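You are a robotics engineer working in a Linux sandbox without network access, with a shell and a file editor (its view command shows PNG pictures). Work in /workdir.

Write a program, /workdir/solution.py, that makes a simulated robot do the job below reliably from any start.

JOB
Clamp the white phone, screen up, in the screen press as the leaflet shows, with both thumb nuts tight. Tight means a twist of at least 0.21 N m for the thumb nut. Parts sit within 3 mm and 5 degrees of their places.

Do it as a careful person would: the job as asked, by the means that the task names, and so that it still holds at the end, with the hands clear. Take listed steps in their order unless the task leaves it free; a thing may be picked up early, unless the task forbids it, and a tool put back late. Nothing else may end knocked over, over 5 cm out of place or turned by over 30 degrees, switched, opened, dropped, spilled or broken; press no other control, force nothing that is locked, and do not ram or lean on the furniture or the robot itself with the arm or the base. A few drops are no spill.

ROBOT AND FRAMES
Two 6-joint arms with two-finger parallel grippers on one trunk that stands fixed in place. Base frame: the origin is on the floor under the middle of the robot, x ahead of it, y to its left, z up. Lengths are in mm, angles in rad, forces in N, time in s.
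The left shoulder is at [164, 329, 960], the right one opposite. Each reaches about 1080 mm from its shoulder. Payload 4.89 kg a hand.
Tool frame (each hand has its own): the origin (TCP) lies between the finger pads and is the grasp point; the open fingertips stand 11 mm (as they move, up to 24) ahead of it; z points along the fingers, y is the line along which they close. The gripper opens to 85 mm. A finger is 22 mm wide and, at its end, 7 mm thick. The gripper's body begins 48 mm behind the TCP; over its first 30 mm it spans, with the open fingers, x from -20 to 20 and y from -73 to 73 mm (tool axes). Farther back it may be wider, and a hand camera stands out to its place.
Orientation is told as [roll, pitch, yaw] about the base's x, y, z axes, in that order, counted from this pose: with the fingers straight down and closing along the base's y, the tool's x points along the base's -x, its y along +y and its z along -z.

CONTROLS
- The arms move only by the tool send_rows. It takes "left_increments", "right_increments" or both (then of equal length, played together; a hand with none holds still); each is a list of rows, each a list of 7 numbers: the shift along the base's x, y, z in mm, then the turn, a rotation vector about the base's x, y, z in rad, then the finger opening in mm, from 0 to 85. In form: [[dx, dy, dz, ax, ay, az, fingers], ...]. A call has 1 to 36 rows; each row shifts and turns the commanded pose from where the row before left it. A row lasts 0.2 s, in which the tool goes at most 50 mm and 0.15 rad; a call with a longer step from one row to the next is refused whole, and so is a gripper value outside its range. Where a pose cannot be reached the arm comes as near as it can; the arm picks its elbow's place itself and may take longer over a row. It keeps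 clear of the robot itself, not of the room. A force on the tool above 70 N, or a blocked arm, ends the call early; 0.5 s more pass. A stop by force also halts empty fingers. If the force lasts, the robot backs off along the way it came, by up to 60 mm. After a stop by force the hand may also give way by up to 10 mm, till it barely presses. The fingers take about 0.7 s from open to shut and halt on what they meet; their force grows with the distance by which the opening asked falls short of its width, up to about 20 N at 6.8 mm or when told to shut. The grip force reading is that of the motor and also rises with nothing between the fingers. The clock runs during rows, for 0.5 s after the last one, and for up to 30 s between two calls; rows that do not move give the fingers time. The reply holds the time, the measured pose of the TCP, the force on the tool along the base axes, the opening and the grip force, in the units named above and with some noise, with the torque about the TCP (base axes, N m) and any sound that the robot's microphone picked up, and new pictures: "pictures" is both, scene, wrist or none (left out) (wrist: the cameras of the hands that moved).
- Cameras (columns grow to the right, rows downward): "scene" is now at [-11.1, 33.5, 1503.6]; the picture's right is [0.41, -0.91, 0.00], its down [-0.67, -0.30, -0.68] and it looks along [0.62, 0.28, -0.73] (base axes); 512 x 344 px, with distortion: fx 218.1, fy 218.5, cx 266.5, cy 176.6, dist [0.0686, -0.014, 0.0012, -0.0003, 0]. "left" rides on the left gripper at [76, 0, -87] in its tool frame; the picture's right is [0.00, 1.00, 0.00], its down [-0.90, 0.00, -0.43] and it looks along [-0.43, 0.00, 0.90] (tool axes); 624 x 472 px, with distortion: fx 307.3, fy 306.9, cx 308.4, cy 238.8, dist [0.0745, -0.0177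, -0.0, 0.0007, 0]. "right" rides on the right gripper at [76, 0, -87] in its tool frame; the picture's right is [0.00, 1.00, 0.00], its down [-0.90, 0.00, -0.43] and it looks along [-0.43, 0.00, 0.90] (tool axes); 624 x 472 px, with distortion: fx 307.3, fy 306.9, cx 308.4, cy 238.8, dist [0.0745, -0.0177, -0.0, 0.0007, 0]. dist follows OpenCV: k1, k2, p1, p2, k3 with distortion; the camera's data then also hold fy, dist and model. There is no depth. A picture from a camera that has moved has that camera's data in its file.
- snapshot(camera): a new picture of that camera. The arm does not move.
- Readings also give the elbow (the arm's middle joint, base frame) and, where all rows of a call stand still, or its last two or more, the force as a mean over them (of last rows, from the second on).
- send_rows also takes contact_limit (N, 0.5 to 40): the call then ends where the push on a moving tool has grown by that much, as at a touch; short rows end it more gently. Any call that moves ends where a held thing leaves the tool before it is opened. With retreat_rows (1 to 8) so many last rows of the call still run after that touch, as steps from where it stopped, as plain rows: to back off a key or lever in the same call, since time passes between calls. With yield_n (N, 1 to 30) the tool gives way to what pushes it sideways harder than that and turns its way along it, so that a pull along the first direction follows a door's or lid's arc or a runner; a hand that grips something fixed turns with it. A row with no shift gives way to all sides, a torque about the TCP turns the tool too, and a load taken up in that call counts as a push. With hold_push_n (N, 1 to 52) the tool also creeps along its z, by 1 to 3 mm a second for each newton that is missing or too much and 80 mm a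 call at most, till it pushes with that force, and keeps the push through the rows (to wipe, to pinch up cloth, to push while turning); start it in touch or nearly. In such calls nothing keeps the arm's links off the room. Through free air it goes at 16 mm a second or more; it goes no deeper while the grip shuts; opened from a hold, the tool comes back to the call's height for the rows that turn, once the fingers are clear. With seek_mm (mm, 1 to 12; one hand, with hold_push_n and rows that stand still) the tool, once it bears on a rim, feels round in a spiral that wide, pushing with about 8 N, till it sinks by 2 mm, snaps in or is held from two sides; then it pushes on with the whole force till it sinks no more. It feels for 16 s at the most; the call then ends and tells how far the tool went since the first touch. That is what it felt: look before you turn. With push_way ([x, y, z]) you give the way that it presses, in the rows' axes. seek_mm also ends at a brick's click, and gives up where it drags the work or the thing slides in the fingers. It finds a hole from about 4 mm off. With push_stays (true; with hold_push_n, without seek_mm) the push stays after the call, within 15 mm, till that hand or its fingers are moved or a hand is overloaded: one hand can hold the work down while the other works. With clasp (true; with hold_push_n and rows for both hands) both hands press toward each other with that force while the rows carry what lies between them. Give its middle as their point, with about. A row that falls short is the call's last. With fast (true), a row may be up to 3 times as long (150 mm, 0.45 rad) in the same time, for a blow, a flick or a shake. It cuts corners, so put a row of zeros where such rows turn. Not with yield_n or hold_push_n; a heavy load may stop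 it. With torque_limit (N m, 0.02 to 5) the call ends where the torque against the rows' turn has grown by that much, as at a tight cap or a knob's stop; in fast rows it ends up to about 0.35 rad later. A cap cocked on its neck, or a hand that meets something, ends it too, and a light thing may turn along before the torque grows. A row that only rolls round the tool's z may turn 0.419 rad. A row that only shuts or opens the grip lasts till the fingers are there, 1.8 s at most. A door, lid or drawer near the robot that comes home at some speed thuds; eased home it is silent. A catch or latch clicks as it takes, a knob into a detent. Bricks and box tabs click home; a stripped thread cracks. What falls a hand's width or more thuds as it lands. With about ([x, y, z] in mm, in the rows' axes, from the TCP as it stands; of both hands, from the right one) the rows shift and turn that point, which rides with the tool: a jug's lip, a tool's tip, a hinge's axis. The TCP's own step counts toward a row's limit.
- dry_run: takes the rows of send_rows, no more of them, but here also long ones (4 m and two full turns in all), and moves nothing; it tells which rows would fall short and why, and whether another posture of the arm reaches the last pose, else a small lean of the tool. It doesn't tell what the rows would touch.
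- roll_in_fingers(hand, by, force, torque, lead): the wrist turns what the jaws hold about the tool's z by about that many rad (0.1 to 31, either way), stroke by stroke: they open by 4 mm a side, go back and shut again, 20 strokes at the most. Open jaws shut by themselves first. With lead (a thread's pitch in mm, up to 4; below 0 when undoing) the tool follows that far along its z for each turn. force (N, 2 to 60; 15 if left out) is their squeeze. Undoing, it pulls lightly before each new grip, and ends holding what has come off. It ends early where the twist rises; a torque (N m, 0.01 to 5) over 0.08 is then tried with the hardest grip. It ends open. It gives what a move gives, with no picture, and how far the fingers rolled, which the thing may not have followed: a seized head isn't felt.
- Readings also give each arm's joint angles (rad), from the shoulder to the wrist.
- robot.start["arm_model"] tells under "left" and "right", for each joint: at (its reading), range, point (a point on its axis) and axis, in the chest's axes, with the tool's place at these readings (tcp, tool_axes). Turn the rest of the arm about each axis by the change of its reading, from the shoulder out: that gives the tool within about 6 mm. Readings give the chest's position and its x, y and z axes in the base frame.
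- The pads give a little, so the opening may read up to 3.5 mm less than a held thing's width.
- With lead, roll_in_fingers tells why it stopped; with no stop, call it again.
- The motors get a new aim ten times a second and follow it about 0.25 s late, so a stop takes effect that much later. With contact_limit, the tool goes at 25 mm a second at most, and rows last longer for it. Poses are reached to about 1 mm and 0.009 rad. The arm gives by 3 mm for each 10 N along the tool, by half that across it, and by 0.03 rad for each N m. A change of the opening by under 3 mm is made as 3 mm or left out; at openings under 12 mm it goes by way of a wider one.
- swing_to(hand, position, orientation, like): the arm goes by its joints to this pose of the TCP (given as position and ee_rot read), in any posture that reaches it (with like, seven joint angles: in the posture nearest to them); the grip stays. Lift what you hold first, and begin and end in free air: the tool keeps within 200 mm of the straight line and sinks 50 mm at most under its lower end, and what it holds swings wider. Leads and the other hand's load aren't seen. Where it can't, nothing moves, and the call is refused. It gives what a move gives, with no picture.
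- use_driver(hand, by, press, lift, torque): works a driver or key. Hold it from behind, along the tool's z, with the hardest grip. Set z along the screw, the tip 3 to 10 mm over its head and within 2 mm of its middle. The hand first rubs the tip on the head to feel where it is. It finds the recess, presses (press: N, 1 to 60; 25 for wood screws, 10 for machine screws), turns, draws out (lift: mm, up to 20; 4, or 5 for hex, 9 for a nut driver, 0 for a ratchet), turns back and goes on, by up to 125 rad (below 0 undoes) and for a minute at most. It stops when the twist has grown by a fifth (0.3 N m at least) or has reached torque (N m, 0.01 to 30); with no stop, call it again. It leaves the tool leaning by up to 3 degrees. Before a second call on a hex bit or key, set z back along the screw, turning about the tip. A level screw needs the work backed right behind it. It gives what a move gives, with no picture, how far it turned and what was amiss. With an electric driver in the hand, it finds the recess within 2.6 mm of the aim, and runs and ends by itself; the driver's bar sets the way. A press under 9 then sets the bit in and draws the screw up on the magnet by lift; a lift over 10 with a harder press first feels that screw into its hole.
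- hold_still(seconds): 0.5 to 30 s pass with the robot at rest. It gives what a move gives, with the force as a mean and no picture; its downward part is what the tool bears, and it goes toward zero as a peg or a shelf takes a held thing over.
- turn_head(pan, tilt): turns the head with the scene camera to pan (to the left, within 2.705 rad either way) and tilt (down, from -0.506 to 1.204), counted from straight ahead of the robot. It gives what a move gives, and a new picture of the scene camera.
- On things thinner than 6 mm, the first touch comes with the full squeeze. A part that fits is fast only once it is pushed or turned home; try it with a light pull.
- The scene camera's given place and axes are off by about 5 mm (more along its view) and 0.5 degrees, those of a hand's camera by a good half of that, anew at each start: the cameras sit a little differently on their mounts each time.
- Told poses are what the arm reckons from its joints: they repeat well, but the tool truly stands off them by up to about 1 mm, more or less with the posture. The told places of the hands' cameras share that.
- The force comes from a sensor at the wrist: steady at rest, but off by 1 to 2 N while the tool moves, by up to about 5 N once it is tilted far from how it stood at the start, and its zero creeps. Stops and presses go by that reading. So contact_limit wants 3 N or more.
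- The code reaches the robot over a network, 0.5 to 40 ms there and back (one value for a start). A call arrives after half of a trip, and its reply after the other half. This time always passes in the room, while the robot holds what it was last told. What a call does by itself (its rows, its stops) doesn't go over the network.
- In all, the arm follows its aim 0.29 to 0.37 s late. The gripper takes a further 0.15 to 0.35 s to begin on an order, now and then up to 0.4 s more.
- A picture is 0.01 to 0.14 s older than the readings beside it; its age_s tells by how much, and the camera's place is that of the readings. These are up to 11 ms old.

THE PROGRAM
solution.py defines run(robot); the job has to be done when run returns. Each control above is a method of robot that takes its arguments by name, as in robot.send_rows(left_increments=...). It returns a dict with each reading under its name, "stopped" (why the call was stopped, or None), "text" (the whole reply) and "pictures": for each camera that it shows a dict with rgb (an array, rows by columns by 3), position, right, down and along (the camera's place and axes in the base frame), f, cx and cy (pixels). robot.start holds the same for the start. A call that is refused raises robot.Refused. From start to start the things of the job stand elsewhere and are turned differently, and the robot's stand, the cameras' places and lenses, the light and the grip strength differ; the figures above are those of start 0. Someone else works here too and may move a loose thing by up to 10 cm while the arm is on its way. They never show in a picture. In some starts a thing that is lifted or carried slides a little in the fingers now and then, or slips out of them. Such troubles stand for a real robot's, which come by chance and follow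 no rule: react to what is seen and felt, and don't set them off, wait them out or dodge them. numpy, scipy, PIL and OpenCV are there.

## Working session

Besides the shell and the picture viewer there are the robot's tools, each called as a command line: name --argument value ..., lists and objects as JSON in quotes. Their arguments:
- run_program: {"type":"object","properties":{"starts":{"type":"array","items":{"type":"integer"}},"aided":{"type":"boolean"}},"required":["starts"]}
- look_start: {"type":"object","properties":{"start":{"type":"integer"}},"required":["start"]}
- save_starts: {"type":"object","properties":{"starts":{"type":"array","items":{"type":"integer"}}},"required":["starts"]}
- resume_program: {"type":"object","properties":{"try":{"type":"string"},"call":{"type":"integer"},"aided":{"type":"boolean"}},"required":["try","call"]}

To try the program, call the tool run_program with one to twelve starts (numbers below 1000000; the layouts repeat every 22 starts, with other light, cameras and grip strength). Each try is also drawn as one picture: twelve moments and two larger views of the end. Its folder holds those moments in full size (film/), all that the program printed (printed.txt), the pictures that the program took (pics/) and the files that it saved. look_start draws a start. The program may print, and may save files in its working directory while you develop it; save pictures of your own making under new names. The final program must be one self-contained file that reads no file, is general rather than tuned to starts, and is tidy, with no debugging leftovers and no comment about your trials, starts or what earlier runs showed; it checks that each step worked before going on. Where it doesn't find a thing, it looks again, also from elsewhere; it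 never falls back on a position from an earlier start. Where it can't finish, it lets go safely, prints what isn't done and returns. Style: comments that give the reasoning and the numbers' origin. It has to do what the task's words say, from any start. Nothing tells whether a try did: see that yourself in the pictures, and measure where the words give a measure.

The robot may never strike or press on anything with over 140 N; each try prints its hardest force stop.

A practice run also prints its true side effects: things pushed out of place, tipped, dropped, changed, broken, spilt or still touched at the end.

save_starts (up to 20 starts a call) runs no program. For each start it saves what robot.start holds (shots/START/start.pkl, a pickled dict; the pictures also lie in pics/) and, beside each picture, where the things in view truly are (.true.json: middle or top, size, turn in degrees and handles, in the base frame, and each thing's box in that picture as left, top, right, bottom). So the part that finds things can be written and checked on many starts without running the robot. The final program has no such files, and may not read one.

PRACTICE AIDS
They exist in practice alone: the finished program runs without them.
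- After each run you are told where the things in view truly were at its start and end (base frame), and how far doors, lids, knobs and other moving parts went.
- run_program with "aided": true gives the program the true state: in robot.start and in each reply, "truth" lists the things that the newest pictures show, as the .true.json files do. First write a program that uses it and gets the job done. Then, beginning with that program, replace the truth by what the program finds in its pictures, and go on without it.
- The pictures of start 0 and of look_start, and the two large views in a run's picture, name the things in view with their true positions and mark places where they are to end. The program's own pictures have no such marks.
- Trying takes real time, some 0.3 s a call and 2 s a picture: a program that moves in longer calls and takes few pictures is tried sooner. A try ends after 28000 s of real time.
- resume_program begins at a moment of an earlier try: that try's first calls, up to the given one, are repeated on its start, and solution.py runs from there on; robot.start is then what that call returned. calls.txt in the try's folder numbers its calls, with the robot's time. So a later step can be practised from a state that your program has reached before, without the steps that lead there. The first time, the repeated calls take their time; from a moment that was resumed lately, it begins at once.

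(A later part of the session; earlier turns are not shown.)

run_program --starts '[92,93,94,95,96,97,98,99,320,321,322,323]'

```text
start 92: the program ran to its end; ended at 1085 s after 444 calls; force stops 0; side effects: none; picture: runs/048_start92/film.png
truly, at the start (base frame, mm): green pad middle [877.0, -30.0, 744.0], turned -87.0 degrees; white phone middle [725.0, -156.0, 745.0], turned -83.0 degrees; red pad middle [871.0, -452.0, 744.0], turned 133.0 degrees; pressure plate middle [732.0, -421.0, 748.0], turned 108.0 degrees; bridge bar middle [644.0, -87.0, 745.0], turned -98.0 degrees; thumb nut middle [966.0, -184.0, 747.0], turned 62.0 degrees; thumb nut middle [980.0, -133.0, 747.0], turned 98.0 degrees; cleaning tray middle [800.0, 185.0, 754.0], turned -90.0 degrees
truly, at the end (base frame, mm): green pad middle [869.0, -215.0, 756.0], turned -90.0 degrees; white phone middle [868.0, -214.0, 765.0], turned -90.0 degrees; red pad middle [869.0, -215.0, 773.0], turned 90.0 degrees; pressure plate middle [868.0, -215.0, 785.0], turned 90.0 degrees; bridge bar middle [868.0, -215.0, 798.0], turned -90.0 degrees; thumb nut middle [868.0, -125.0, 811.0], turned 110.0 degrees; thumb nut middle [868.0, -305.0, 811.0], turned 114.0 degrees; microfibre cloth middle [823.0, 495.0, 742.0], its own corners [[644.0, 627.0, 741.0], [687.0, 318.0, 741.0], [1002.0, 366.0, 741.0], [957.0, 667.0, 741.0]], 99% lying open
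fitting the green pad: the green pad is not where it was; trying again
The second thumb nut bore 0.45 N m.
The first thumb nut bore 0.44 N m.
The second thumb nut bore 0.44 N m.
The first thumb nut bore 0.43 N m.
The second thumb nut bore 0.36 N m.
The first thumb nut bore 0.27 N m.
The phone is clamped and both thumb nuts are tight.

start 93: the program ran to its end; ended at 1053 s after 428 calls; force stops 0; side effects: none; picture: runs/048_start93/film.png
truly, at the start (base frame, mm): green pad middle [907.0, -129.0, 744.0], turned -72.0 degrees; white phone middle [771.0, -177.0, 745.0], turned 17.0 degrees; red pad middle [899.0, -498.0, 744.0], turned -127.0 degrees; pressure plate middle [738.0, -502.0, 748.0], turned -33.0 degrees; bridge bar middle [664.0, -265.0, 745.0], turned -88.0 degrees; thumb nut middle [930.0, -383.0, 747.0], turned -74.0 degrees; thumb nut middle [726.0, -396.0, 747.0], turned -7.0 degrees; cleaning tray middle [800.0, 85.0, 754.0], turned -90.0 degrees
truly, at the end (base frame, mm): green pad middle [868.0, -315.0, 756.0], turned -90.0 degrees; white phone middle [869.0, -315.0, 765.0], turned 90.0 degrees; red pad middle [868.0, -315.0, 773.0], turned -90.0 degrees; pressure plate middle [868.0, -315.0, 785.0], turned -90.0 degrees; bridge bar middle [868.0, -316.0, 798.0], turned -90.0 degrees; thumb nut middle [868.0, -225.0, 811.0], turned -79.0 degrees; thumb nut middle [868.0, -405.0, 811.0], turned 81.0 degrees; swab tube middle [718.0, 630.0, 779.0], turned -90.0 degrees; microfibre cloth middle [823.0, 395.0, 742.0], its own corners [[644.0, 527.0, 741.0], [687.0, 218.0, 741.0], [1002.0, 266.0, 741.0], [957.0, 567.0, 741.0]], 99% lying open
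fitting the phone: stopped in row 19 (right hand): the held thing left the tool; the commanded pose is now the measured one; trying again
fitting the pressure plate: stopped in row 7 (right hand): the held thing left the tool; the commanded pose is now the measured one; trying again
fitting the pressure plate: stopped in row 25 (right hand): the held thing left the tool; the commanded pose is now the measured one; trying again
The second thumb nut bore 0.43 N m.
The first thumb nut bore 0.43 N m.
The second thumb nut bore 0.45 N m.
The first thumb nut bore 0.44 N m.
The second thumb nut bore 0.39 N m.
The first thumb nut bore 0.34 N m.
The phone is clamped and both thumb nuts are tight.

start 94: the program ran to its end; ended at 976 s after 401 calls; force stops 0; side effects: none; picture: runs/048_start94/film.png
truly, at the start (base frame, mm): green pad middle [905.0, -33.0, 744.0], turned 1.0 degrees; white phone middle [732.0, -19.0, 745.0], turned -105.0 degrees; red pad middle [907.0, -434.0, 744.0], turned 83.0 degrees; pressure plate middle [792.0, -377.0, 748.0], turned -66.0 degrees; bridge bar middle [665.0, -260.0, 745.0], turned -91.0 degrees; thumb nut middle [930.0, 33.0, 747.0], turned -28.0 degrees; thumb nut middle [645.0, -41.0, 747.0], turned -109.0 degrees; cleaning tray middle [800.0, 185.0, 754.0], turned -90.0 degrees
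truly, at the end (base frame, mm): green pad middle [868.0, -216.0, 756.0], turned -90.0 degrees; white phone middle [869.0, -215.0, 765.0], turned -90.0 degrees; red pad middle [868.0, -215.0, 773.0], turned 90.0 degrees; pressure plate middle [868.0, -215.0, 785.0], turned -90.0 degrees; bridge bar middle [869.0, -215.0, 798.0], turned -90.0 degrees; thumb nut middle [868.0, -125.0, 811.0], turned 75.0 degrees; thumb nut middle [868.0, -305.0, 810.0], turned -173.0 degrees; swab tube middle [718.0, 730.0, 779.0], turned -90.0 degrees; microfibre cloth middle [823.0, 495.0, 742.0], its own corners [[644.0, 627.0, 741.0], [687.0, 318.0, 741.0], [1002.0, 366.0, 741.0], [957.0, 667.0, 741.0]], 99% lying open; dust brush middle [708.0, 815.0, 781.0], turned -90.0 degrees; air blower middle [838.0, 735.0, 792.0], turned -90.0 degrees
The second thumb nut bore 0.45 N m.
The first thumb nut bore 0.46 N m.
The second thumb nut bore 0.46 N m.
The first thumb nut bore 0.46 N m.
The second thumb nut bore 0.32 N m.
The first thumb nut bore 0.37 N m.
The phone is clamped and both thumb nuts are tight.

start 95: the program ran to its end; ended at 1043 s after 399 calls; force stops 0; side effects: none; picture: runs/048_start95/film.png
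truly, at the start (base frame, mm): green pad middle [905.0, -67.0, 744.0], turned 3.0 degrees; white phone middle [745.0, -22.0, 745.0], turned 108.0 degrees; red pad middle [956.0, -479.0, 744.0], turned -99.0 degrees; pressure plate middle [719.0, -426.0, 748.0], turned -22.0 degrees; bridge bar middle [690.0, -222.0, 745.0], turned -82.0 degrees; thumb nut middle [782.0, -171.0, 747.0], turned 155.0 degrees; thumb nut middle [773.0, -277.0, 747.0], turned -130.0 degrees; cleaning tray middle [800.0, 185.0, 754.0], turned -90.0 degrees
truly, at the end (base frame, mm): green pad middle [868.0, -215.0, 756.0], turned 90.0 degrees; white phone middle [868.0, -215.0, 765.0], turned 90.0 degrees; red pad middle [868.0, -214.0, 773.0], turned -90.0 degrees; pressure plate middle [868.0, -215.0, 785.0], turned -90.0 degrees; bridge bar middle [868.0, -216.0, 798.0], turned -90.0 degrees; thumb nut middle [868.0, -305.0, 811.0], turned -179.0 degrees; thumb nut middle [868.0, -125.0, 811.0], turned -134.0 degrees; microfibre cloth middle [823.0, 495.0, 742.0], its own corners [[644.0, 627.0, 741.0], [687.0, 318.0, 741.0], [1002.0, 366.0, 741.0], [957.0, 667.0, 741.0]], 99% lying open; swab tube middle [718.0, 730.0, 779.0], turned -90.0 degrees; dust brush middle [708.0, 815.0, 781.0], turned -90.0 degrees; air blower middle [838.0, 735.0, 792.0], turned -90.0 degrees
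fitting the green pad: the green pad cannot be set in as it is held; trying again
fitting the green pad: stopped in row 27 (right hand): the held thing left the tool; the commanded pose is now the measured one; trying again
fitting the first thumb nut: the first thumb nut is not where it was; trying again
The second thumb nut bore 0.51 N m.
The first thumb nut bore 0.51 N m.
The second thumb nut bore 0.45 N m.
The first thumb nut bore 0.42 N m.
The second thumb nut bore 0.41 N m.
The first thumb nut bore 0.38 N m.
The phone is clamped and both thumb nuts are tight.

start 96: the program ran to its end; ended at 1006 s after 412 calls; force stops 0; side effects: none; picture: runs/048_start96/film.png
truly, at the start (base frame, mm): green pad middle [934.0, -42.0, 744.0], turned -37.0 degrees; white phone middle [797.0, -28.0, 745.0], turned -84.0 degrees; red pad middle [825.0, -467.0, 744.0], turned 80.0 degrees; pressure plate middle [807.0, -245.0, 748.0], turned -67.0 degrees; bridge bar middle [714.0, -215.0, 745.0], turned -90.0 degrees; thumb nut middle [655.0, -283.0, 747.0], turned 105.0 degrees; thumb nut middle [732.0, -434.0, 747.0], turned 175.0 degrees
truly, at the end (base frame, mm): green pad middle [918.0, -215.0, 756.0], turned -90.0 degrees; white phone middle [918.0, -215.0, 765.0], turned -90.0 degrees; red pad middle [918.0, -215.0, 773.0], turned 90.0 degrees; pressure plate middle [918.0, -215.0, 785.0], turned -90.0 degrees; bridge bar middle [918.0, -215.0, 798.0], turned -90.0 degrees; thumb nut middle [918.0, -305.0, 811.0], turned 114.0 degrees; thumb nut middle [918.0, -125.0, 811.0], turned -112.0 degrees; swab tube middle [768.0, 730.0, 779.0], turned -90.0 degrees; microfibre cloth middle [873.0, 495.0, 742.0], its own corners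 [[694.0, 627.0, 741.0], [737.0, 318.0, 741.0], [1052.0, 366.0, 741.0], [1007.0, 667.0, 741.0]], 99% lying open
fitting the red pad: the red pad is not where it was; trying again
The second thumb nut bore 0.46 N m.
The first thumb nut bore 0.45 N m.
The second thumb nut bore 0.52 N m.
The first thumb nut bore 0.42 N m.
The second thumb nut bore 0.28 N m.
The first thumb nut bore 0.34 N m.
The phone is clamped and both thumb nuts are tight.

start 97: the program ran to its end; ended at 1961 s after 1118 calls; force stops 0; side effects: none; picture: runs/048_start97/film.png
truly, at the start (base frame, mm): green pad middle [850.0, -118.0, 744.0], turned -32.0 degrees; white phone middle [696.0, -116.0, 745.0], turned -128.0 degrees; red pad middle [899.0, -509.0, 744.0], turned -152.0 degrees; pressure plate middle [727.0, -439.0, 748.0], turned -87.0 degrees; bridge bar middle [639.0, -326.0, 745.0], turned -96.0 degrees; thumb nut middle [985.0, -360.0, 747.0], turned -126.0 degrees; thumb nut middle [988.0, -156.0, 747.0], turned 40.0 degrees; cleaning tray middle [800.0, 85.0, 754.0], turned -90.0 degrees
truly, at the end (base frame, mm): green pad middle [867.0, -316.0, 756.0], turned -90.0 degrees; white phone middle [868.0, -315.0, 764.0], turned -90.0 degrees; red pad middle [867.0, -315.0, 773.0], turned -90.0 degrees; pressure plate middle [867.0, -314.0, 785.0], turned -90.0 degrees; bridge bar middle [869.0, -314.0, 798.0], turned -90.0 degrees; thumb nut middle [868.0, -225.0, 811.0], turned 114.0 degrees; thumb nut middle [868.0, -405.0, 809.0], turned -3.0 degrees; swab tube middle [718.0, 630.0, 779.0], turned -90.0 degrees; microfibre cloth middle [823.0, 395.0, 742.0], its own corners [[644.0, 527.0, 741.0], [687.0, 218.0, 741.0], [1002.0,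 266.0, 741.0], [957.0, 567.0, 741.0]], 99% lying open
fitting the green pad: the green pad is not where it was; trying again
fitting the second thumb nut: stopped in row 5 (right hand): the held thing left the tool; the commanded pose is now the measured one; trying again
The second thumb nut bore 0.41 N m.
The first thumb nut bore 0.41 N m.
The second thumb nut bore 0.37 N m.
The first thumb nut bore 0.40 N m.
The second thumb nut bore 0.32 N m.
The first thumb nut bore 0.28 N m.
The second thumb nut bore 0.38 N m.
The first thumb nut bore 0.38 N m.
The second thumb nut bore 0.39 N m.
The first thumb nut bore 0.39 N m.
The second thumb nut bore 0.32 N m.
The first thumb nut bore 0.32 N m.
The phone is clamped and both thumb nuts are tight.

start 98: the program ran to its end; ended at 926 s after 361 calls; force stops 0; side effects: none; picture: runs/048_start98/film.png
truly, at the start (base frame, mm): green pad middle [882.0, -21.0, 744.0], turned -29.0 degrees; white phone middle [753.0, -9.0, 745.0], turned -92.0 degrees; red pad middle [821.0, -446.0, 744.0], turned -87.0 degrees; pressure plate middle [715.0, -312.0, 748.0], turned -173.0 degrees; bridge bar middle [678.0, -140.0, 745.0], turned 90.0 degrees; thumb nut middle [752.0, -158.0, 747.0], turned 54.0 degrees; thumb nut middle [627.0, -176.0, 747.0], turned 81.0 degrees; cleaning tray middle [800.0, 185.0, 754.0], turned -90.0 degrees
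truly, at the end (base frame, mm): green pad middle [868.0, -215.0, 756.0], turned -90.0 degrees; white phone middle [868.0, -214.0, 765.0], turned -90.0 degrees; red pad middle [868.0, -215.0, 773.0], turned -90.0 degrees; pressure plate middle [868.0, -216.0, 785.0], turned -90.0 degrees; bridge bar middle [867.0, -215.0, 798.0], turned 90.0 degrees; thumb nut middle [868.0, -125.0, 811.0], turned 43.0 degrees; thumb nut middle [868.0, -305.0, 811.0], turned 86.0 degrees; microfibre cloth middle [823.0, 495.0, 742.0], its own corners [[644.0, 627.0, 741.0], [687.0, 318.0, 741.0], [1002.0, 366.0, 741.0], [957.0, 667.0, 741.0]], 99% lying open; swab tube middle [718.0, 730.0, 779.0], turned -90.0 degrees; leaflet middle [1033.0, -331.0, 873.0], turned -103.0 degrees; dust brush middle [708.0, 815.0, 781.0], turned -90.0 degrees; air blower middle [838.0, 735.0, 792.0], turned -90.0 degrees
fitting the phone: the phone is not where it was; trying again
The second thumb nut bore 0.42 N m.
The first thumb nut bore 0.48 N m.
The second thumb nut bore 0.45 N m.
The first thumb nut bore 0.50 N m.
The second thumb nut bore 0.31 N m.
The first thumb nut bore 0.31 N m.
The phone is clamped and both thumb nuts are tight.

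start 99: the program ran to its end; ended at 1321 s after 672 calls; force stops 0; side effects: none; picture: runs/048_start99/film.png
truly, at the start (base frame, mm): green pad middle [1040.0, -41.0, 744.0], turned -167.0 degrees; white phone middle [779.0, -65.0, 745.0], turned -6.0 degrees; red pad middle [902.0, -476.0, 744.0], turned 65.0 degrees; pressure plate middle [761.0, -509.0, 748.0], turned -66.0 degrees; bridge bar middle [705.0, -223.0, 745.0], turned -104.0 degrees; thumb nut middle [800.0, -180.0, 747.0], turned 163.0 degrees; thumb nut middle [808.0, -318.0, 747.0], turned 104.0 degrees
truly, at the end (base frame, mm): green pad middle [918.0, -265.0, 756.0], turned -90.0 degrees; white phone middle [919.0, -265.0, 765.0], turned -90.0 degrees; red pad middle [918.0, -265.0, 773.0], turned 90.0 degrees; pressure plate middle [918.0, -265.0, 785.0], turned -90.0 degrees; bridge bar middle [919.0, -265.0, 798.0], turned -90.0 degrees; thumb nut middle [918.0, -355.0, 810.0], turned 103.0 degrees; thumb nut middle [918.0, -175.0, 811.0], turned -133.0 degrees; swab tube middle [768.0, 680.0, 779.0], turned -90.0 degrees; microfibre cloth middle [873.0, 445.0, 742.0], its own corners [[694.0, 577.0, 741.0], [737.0, 268.0, 741.0], [1052.0, 316.0, 741.0], [1007.0, 617.0, 741.0]], 99% lying open
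fitting the pressure plate: stopped in row 8 (right hand): the held thing left the tool; the commanded pose is now the measured one; trying again
The second thumb nut bore 0.38 N m.
The first thumb nut bore 0.38 N m.
The second thumb nut bore 0.38 N m.
The first thumb nut bore 0.37 N m.
The second thumb nut bore 0.27 N m.
The first thumb nut bore 0.34 N m.
The phone is clamped and both thumb nuts are tight.

start 320: the program ran to its end; ended at 1179 s after 626 calls; force stops 0; side effects: none; picture: runs/048_start320/film.png
truly, at the start (base frame, mm): green pad middle [873.0, -2.0, 744.0], turned -151.0 degrees; white phone middle [745.0, -91.0, 745.0], turned -93.0 degrees; red pad middle [888.0, -399.0, 744.0], turned 131.0 degrees; pressure plate middle [677.0, -400.0, 748.0], turned -17.0 degrees; bridge bar middle [662.0, -66.0, 745.0], turned 97.0 degrees; thumb nut middle [932.0, -127.0, 747.0], turned -16.0 degrees; thumb nut middle [750.0, -199.0, 747.0], turned -97.0 degrees; cleaning tray middle [800.0, 185.0, 754.0], turned -90.0 degrees
truly, at the end (base frame, mm): green pad middle [868.0, -215.0, 756.0], turned -90.0 degrees; white phone middle [868.0, -215.0, 765.0], turned -90.0 degrees; red pad middle [867.0, -216.0, 773.0], turned 90.0 degrees; pressure plate middle [868.0, -215.0, 785.0], turned -90.0 degrees; bridge bar middle [869.0, -214.0, 799.0], turned 90.0 degrees; thumb nut middle [868.0, -125.0, 811.0], turned -143.0 degrees; thumb nut middle [868.0, -305.0, 811.0], turned 149.0 degrees; swab tube middle [718.0, 730.0, 779.0], turned -90.0 degrees; microfibre cloth middle [823.0, 495.0, 742.0], its own corners [[644.0, 627.0, 741.0], [687.0, 318.0, 741.0], [1002.0, 366.0, 741.0], [957.0, 667.0, 741.0]],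 99% lying open
The second thumb nut bore 0.31 N m.
The first thumb nut bore 0.32 N m.
The second thumb nut bore 0.32 N m.
The first thumb nut bore 0.33 N m.
The second thumb nut bore 0.27 N m.
The first thumb nut bore 0.26 N m.
The phone is clamped and both thumb nuts are tight.

start 321: the program ran to its end; ended at 1058 s after 422 calls; force stops 0; side effects: none; picture: runs/048_start321/film.png
truly, at the start (base frame, mm): green pad middle [836.0, -25.0, 744.0], turned 169.0 degrees; white phone middle [735.0, -171.0, 745.0], turned -99.0 degrees; red pad middle [954.0, -410.0, 744.0], turned 22.0 degrees; pressure plate middle [742.0, -342.0, 748.0], turned -82.0 degrees; bridge bar middle [666.0, -395.0, 745.0], turned 86.0 degrees; thumb nut middle [951.0, -237.0, 747.0], turned -16.0 degrees; thumb nut middle [970.0, -306.0, 747.0], turned 126.0 degrees; cleaning tray middle [800.0, 185.0, 754.0], turned -90.0 degrees
truly, at the end (base frame, mm): green pad middle [868.0, -215.0, 756.0], turned 90.0 degrees; white phone middle [868.0, -215.0, 765.0], turned -90.0 degrees; red pad middle [867.0, -215.0, 773.0], turned 90.0 degrees; pressure plate middle [869.0, -215.0, 785.0], turned -90.0 degrees; bridge bar middle [868.0, -215.0, 798.0], turned 90.0 degrees; thumb nut middle [868.0, -125.0, 811.0], turned -17.0 degrees; thumb nut middle [868.0, -305.0, 811.0], turned -179.0 degrees; microfibre cloth middle [823.0, 495.0, 742.0], its own corners [[644.0, 627.0, 741.0], [687.0, 318.0, 741.0], [1002.0, 366.0, 741.0], [957.0, 667.0, 741.0]], 99% lying open; swab tube middle [718.0, 730.0, 779.0], turned -90.0 degrees; dust brush middle [708.0, 815.0, 781.0], turned -90.0 degrees; air blower middle [838.0, 735.0, 792.0], turned -90.0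 degrees
fitting the red pad: the red pad is not where it was; trying again
The second thumb nut bore 0.42 N m.
The first thumb nut bore 0.47 N m.
The second thumb nut bore 0.45 N m.
The first thumb nut bore 0.44 N m.
The second thumb nut bore 0.35 N m.
The first thumb nut bore 0.35 N m.
The phone is clamped and both thumb nuts are tight.

start 322: the program ran to its end; ended at 1077 s after 489 calls; force stops 0; side effects: none; picture: runs/048_start322/film.png
truly, at the start (base frame, mm): green pad middle [774.0, -76.0, 744.0], turned -100.0 degrees; white phone middle [958.0, -231.0, 745.0], turned -102.0 degrees; red pad middle [915.0, -424.0, 744.0], turned -114.0 degrees; pressure plate middle [707.0, -444.0, 748.0], turned 139.0 degrees; bridge bar middle [650.0, -245.0, 745.0], turned -91.0 degrees; thumb nut middle [695.0, 17.0, 747.0], turned -149.0 degrees; thumb nut middle [825.0, -514.0, 747.0], turned -4.0 degrees
truly, at the end (base frame, mm): green pad middle [869.0, -215.0, 756.0], turned -90.0 degrees; white phone middle [868.0, -214.0, 765.0], turned -90.0 degrees; red pad middle [868.0, -215.0, 773.0], turned -90.0 degrees; pressure plate middle [868.0, -216.0, 785.0], turned 90.0 degrees; bridge bar middle [868.0, -215.0, 798.0], turned -90.0 degrees; thumb nut middle [868.0, -305.0, 811.0], turned -171.0 degrees; thumb nut middle [868.0, -125.0, 811.0], turned 1.0 degrees; microfibre cloth middle [823.0, 495.0, 742.0], its own corners [[644.0, 627.0, 741.0], [687.0, 318.0, 741.0], [1002.0, 366.0, 741.0], [957.0, 667.0, 741.0]], 99% lying open
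The second thumb nut bore 0.40 N m.
The first thumb nut bore 0.42 N m.
The second thumb nut bore 0.47 N m.
The first thumb nut bore 0.40 N m.
The second thumb nut bore 0.30 N m.
The first thumb nut bore 0.33 N m.
The phone is clamped and both thumb nuts are tight.

start 323: the program ran to its end; ended at 1944 s after 857 calls; force stops 0; side effects: none; picture: runs/048_start323/film.png
truly, at the start (base frame, mm): green pad middle [583.0, 611.0, 744.0], turned 42.0 degrees; white phone middle [558.0, 474.0, 745.0], turned 136.0 degrees; red pad middle [817.0, 269.0, 744.0], turned -51.0 degrees; pressure plate middle [670.0, 356.0, 748.0], turned -49.0 degrees; bridge bar middle [634.0, 286.0, 745.0], turned 135.0 degrees; thumb nut middle [436.0, 466.0, 747.0], turned 169.0 degrees; thumb nut middle [769.0, 572.0, 747.0], turned -90.0 degrees; cleaning tray middle [399.0, 732.0, 754.0], turned -45.0 degrees
truly, at the end (base frame, mm): green pad middle [731.0, 497.0, 756.0], turned -45.0 degrees; white phone middle [731.0, 497.0, 765.0], turned 135.0 degrees; red pad middle [730.0, 496.0, 773.0], turned -45.0 degrees; pressure plate middle [731.0, 497.0, 785.0], turned -45.0 degrees; bridge bar middle [731.0, 497.0, 798.0], turned 135.0 degrees; thumb nut middle [794.0, 433.0, 811.0], turned -121.0 degrees; thumb nut middle [667.0, 561.0, 811.0], turned -45.0 degrees
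fitting the phone: the phone is not where it was; trying again
The second thumb nut bore 0.45 N m.
The first thumb nut bore 0.44 N m.
The second thumb nut bore 0.43 N m.
The first thumb nut bore 0.44 N m.
The second thumb nut bore 0.31 N m.
The first thumb nut bore 0.27 N m.
The phone is clamped and both thumb nuts are tight.
```

View /workdir/runs/048_start97/film.png

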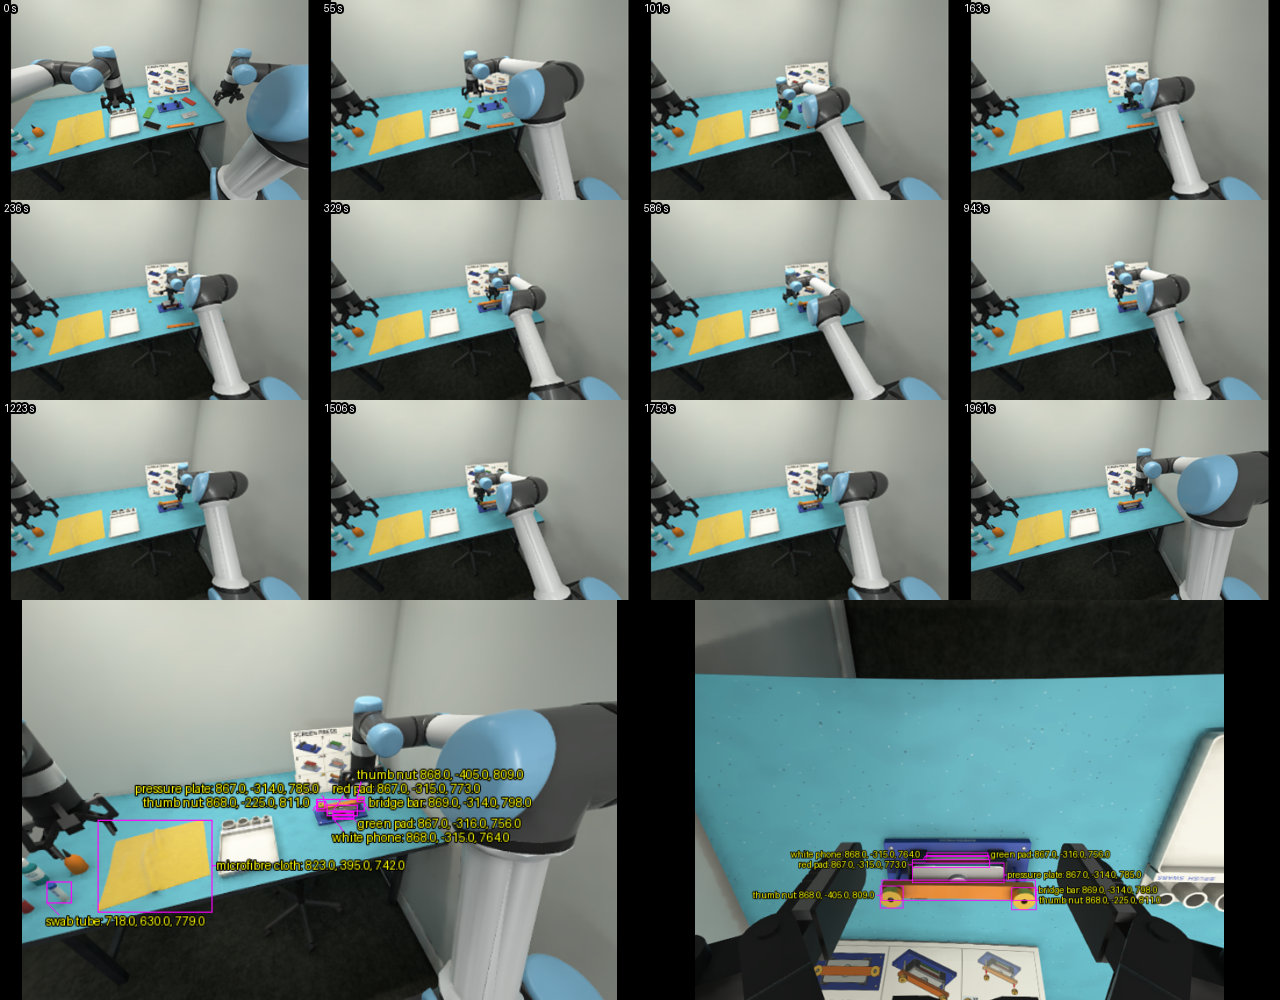

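View /workdir/runs/048_start323/film.png

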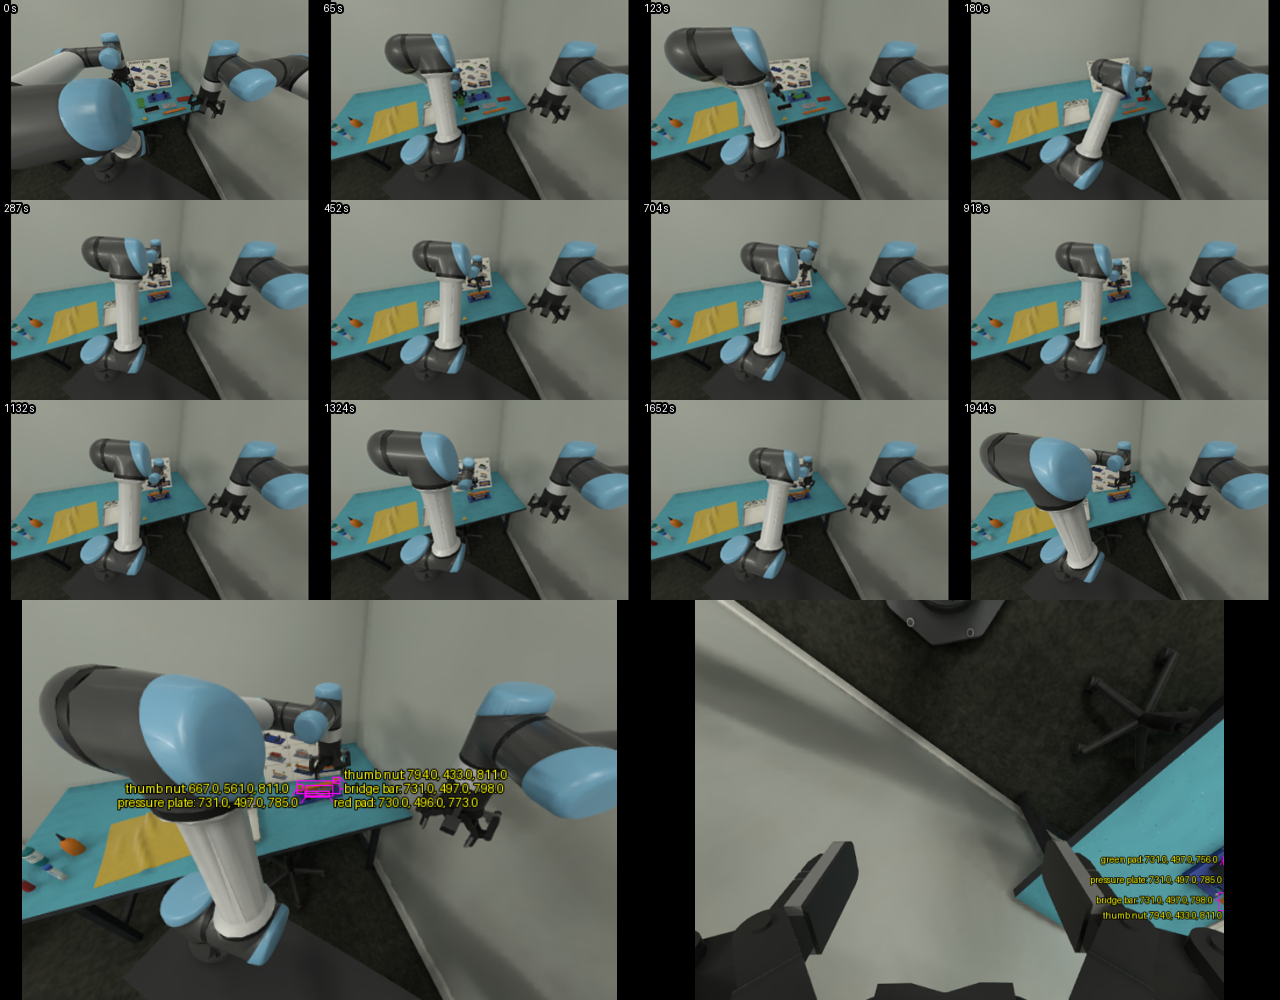

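```bash
cd /workdir; cat dev/show2.py; ls runs/048_start323/pics | grep png | tr '\n' ' '; echo; ls runs/048_start93/pics | grep png | tr '\n' ' '; echo;  ls runs/048_start97/pics | grep png | tr '\n' ' '; ls runs/048_start97
```

```text
import sys,glob,cv2,numpy as np,json
ims=[]
for a in sys.argv[1:]:
    run,ns=a.split(':'); d='/workdir/runs/'+run
    snaps=[int(l.split()[0]) for l in open(d+'/calls.txt') if l.strip().endswith('snapshot')]
    fs=[f for f in sorted(glob.glob(d+'/pics/*t.png'),key=lambda f:int(f.split('/')[-1].split('_')[0])) if '/000_' not in f]
    files=dict(zip(snaps,fs)); lo,hi=map(int,ns.split('-'))
    for n in snaps:
        if lo<=n<=hi:
            im=cv2.resize(cv2.imread(files[n]),None,fx=.7,fy=.7); cv2.putText(im,str(n),(5,20),0,.6,(0,255,255),2); ims.append(im); j=json.load(open(files[n][:-3]+'json')); print(n,j['position'],j['along'])
while len(ims)%4: ims.append(ims[0]*0)
cv2.imwrite('/workdir/view/a.png',np.vstack([np.hstack(ims[i:i+4]) for i in range(0,len(ims),4)]))
000_left.png 000_right.png 000_scene.png 004_left.png 007_left.png 010_left.png 012_left.png 015_left.png 017_left.png 020_left.png 022_left.png 025_left.png 027_left.png 036_left.png 039_left.png 046_left.png 056_left.png 058_left.png 061_left.png 065_left.png 068_left.png 072_left.png 075_left.png 084_left.png 086_left.png 090_left.png 098_left.png 101_left.png 103_left.png 112_left.png 115_left.png 117_left.png 125_left.png 127_left.png 129_left.png 138_left.png 141_left.png 145_left.png 155_left.png 157_left.png 160_left.png 168_left.png 171_left.png 174_left.png 182_left.png 184_left.png 188_left.png 190_left.png 201_left.png 203_left.png 205_left.png 213_left.png 215_left.png 219_left.png 221_left.png 230_left.png 232_left.png 234_left.png 237_left.png 243_left.png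 245_left.png 248_left.png 251_left.png 259_left.png 261_left.png 263_left.png 273_left.png 275_left.png 279_left.png 281_left.png 289_left.png 291_left.png 295_left.png 302_left.png 304_left.png 308_left.png 310_left.png 318_left.png 320_left.png 323_left.png 330_left.png 332_left.png 336_left.png 338_left.png 345_left.png 347_left.png 349_left.png 357_left.png 359_left.png 362_left.png 366_left.png 374_left.png 376_left.png 379_left.png 386_left.png 389_left.png 392_left.png 394_left.png 402_left.png 404_left.png 406_left.png 414_left.png 416_left.png 419_left.png 421_left.png 429_left.png 431_left.png 433_left.png 436_left.png 441_left.png 443_left.png 447_left.png 449_left.png 457_left.png 459_left.png 461_left.png 464_left.png 469_left.png 472_left.png 475_left.png 477_left.png 486_left.png 488_left.png 492_left.png 500_left.png 502_left.png 505_left.png 507_left.png 514_left.png 517_left.png 520_left.png 530_left.png 532_left.png 535_left.png 537_left.png 545_left.png 547_left.png 549_left.png 552_left.png 557_left.png 559_left.png 562_left.png 564_left.png 573_left.png 575_left.png 577_left.png 584_left.png 586_left.png 589_left.png 592_left.png 600_left.png 602_left.png 604_left.png 611_left.png 613_left.png 616_left.png 618_left.png 626_left.png 628_left.png 630_left.png 638_left.png 640_left.png 643_left.png 645_left.png 654_left.png 656_left.png 658_left.png 665_left.png 667_left.png 669_left.png 676_left.png 678_left.png 682_left.png 685_left.png 692_left.png 703_left.png 717_left.png 719_left.png 721_left.png 728_left.png 730_left.png 733_left.png 735_left.png 737_left.png 741_left.png 743_left.png 748_left.png 750_left.png 756_left.png 758_left.png 761_left.png 768_left.png 782_left.png 793_left.png 920_left.png 
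000_left.png 000_right.png 000_scene.png 005_right.png 008_right.png 011_right.png 013_right.png 016_right.png 018_right.png 021_right.png 024_right.png 026_right.png 029_right.png 037_right.png 040_right.png 043_right.png 052_right.png 054_right.png 057_right.png 065_right.png 073_right.png 076_right.png 080_right.png 084_right.png 092_right.png 094_right.png 098_right.png 102_right.png 104_right.png 113_right.png 116_right.png 118_right.png 126_right.png 128_right.png 132_right.png 140_right.png 142_right.png 144_right.png 152_right.png 159_right.png 161_right.png 165_right.png 167_right.png 176_right.png 184_right.png 186_right.png 190_right.png 192_right.png 195_right.png 204_right.png 206_right.png 209_right.png 217_right.png 219_right.png 221_right.png 229_right.png 231_right.png 234_right.png 240_right.png 242_right.png 246_right.png 248_right.png 255_right.png 262_right.png 277_right.png 289_right.png 291_right.png 293_right.png 300_right.png 302_right.png 307_right.png 315_right.png 326_right.png 336_right.png 472_right.png 
000_left.png 000_right.png 000_scene.png 004_right.png 007_right.png 010_right.png 012_right.png 015_right.png 017_right.png 020_right.png 023_right.png 025_right.png 028_right.png 032_right.png 035_right.png 039_right.png 042_right.png 054_right.png 057_right.png 059_right.png 068_right.png 070_right.png 073_right.png 083_right.png 086_right.png 091_right.png 100_right.png 102_right.png 104_right.png 113_right.png 116_right.png 1174_right.png 118_right.png 126_right.png 128_right.png 130_right.png 140_right.png 143_right.png 145_right.png 153_right.png 155_right.png 157_right.png 166_right.png 168_right.png 170_right.png 178_right.png 181_right.png 183_right.png 191_right.png 199_right.png 201_right.png 210_right.png 212_right.png 218_right.png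 225_right.png 240_right.png 250_right.png 252_right.png 254_right.png 262_right.png 269_right.png 271_right.png 274_right.png 277_right.png 285_right.png 292_right.png 294_right.png 304_right.png 307_right.png 310_right.png 318_right.png 330_right.png 342_right.png calls.txt
film
film.png
pics
printed.txt
solution.py
```

```bash
cd /workdir && grep -n roll runs/048_start323/calls.txt | head -30; python3 dev/show2.py 048_start323:135-215
```

```text
639:639 1401.3 s roll_in_fingers
653:653 1483.8 s roll_in_fingers
715:715 1651.9 s roll_in_fingers
726:726 1737.0 s roll_in_fingers
736:736 1769.8 s roll_in_fingers
742:742 1791.4 s roll_in_fingers
140 [581.5, 339.8, 883.5] [0.3097, -0.299, -0.9026]
142 [676.0, 549.7, 936.4] [0.3113, -0.2994, -0.902]
145 [676.8, 550.3, 927.3] [0.3111, -0.2994, -0.902]
152 [681.9, 447.4, 1042.9] [0.3067, 0.3017, -0.9027]
154 [800.3, 376.2, 1014.0] [-0.3378, 0.5895, -0.7337]
157 [608.3, 568.9, 1014.6] [0.5882, -0.3314, -0.7377]
159 [658.7, 544.7, 929.9] [0.4472, -0.2786, -0.85]
169 [662.7, 548.1, 929.0] [0.4405, -0.282, -0.8523]
171 [670.0, 554.7, 930.9] [0.3729, -0.3499, -0.8594]
173 [670.2, 554.9, 921.6] [0.3733, -0.3499, -0.8591]
180 [682.7, 447.8, 1043.6] [0.3102, 0.3055, -0.9003]
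182 [801.2, 377.1, 1013.8] [-0.333, 0.5899, -0.7356]
185 [607.8, 568.1, 1013.9] [0.5933, -0.3233, -0.7373]
187 [657.2, 533.7, 936.2] [0.4392, -0.1939, -0.8772]
195 [664.8, 537.4, 938.1] [0.4161, -0.1899, -0.8892]
197 [677.2, 550.0, 939.3] [0.3117, -0.3005, -0.9014]
199 [677.0, 549.8, 929.7] [0.3114, -0.3007, -0.9014]
202 [676.9, 549.5, 909.5] [0.3123, -0.2971, -0.9024]
207 [682.5, 446.2, 1043.8] [0.3085, 0.3112, -0.8989]
209 [799.4, 375.8, 1016.4] [-0.3269, 0.5899, -0.7384]
212 [607.3, 567.0, 1015.7] [0.5915, -0.3292, -0.7361]
214 [665.7, 538.1, 937.6] [0.3893, -0.2238, -0.8935]
```

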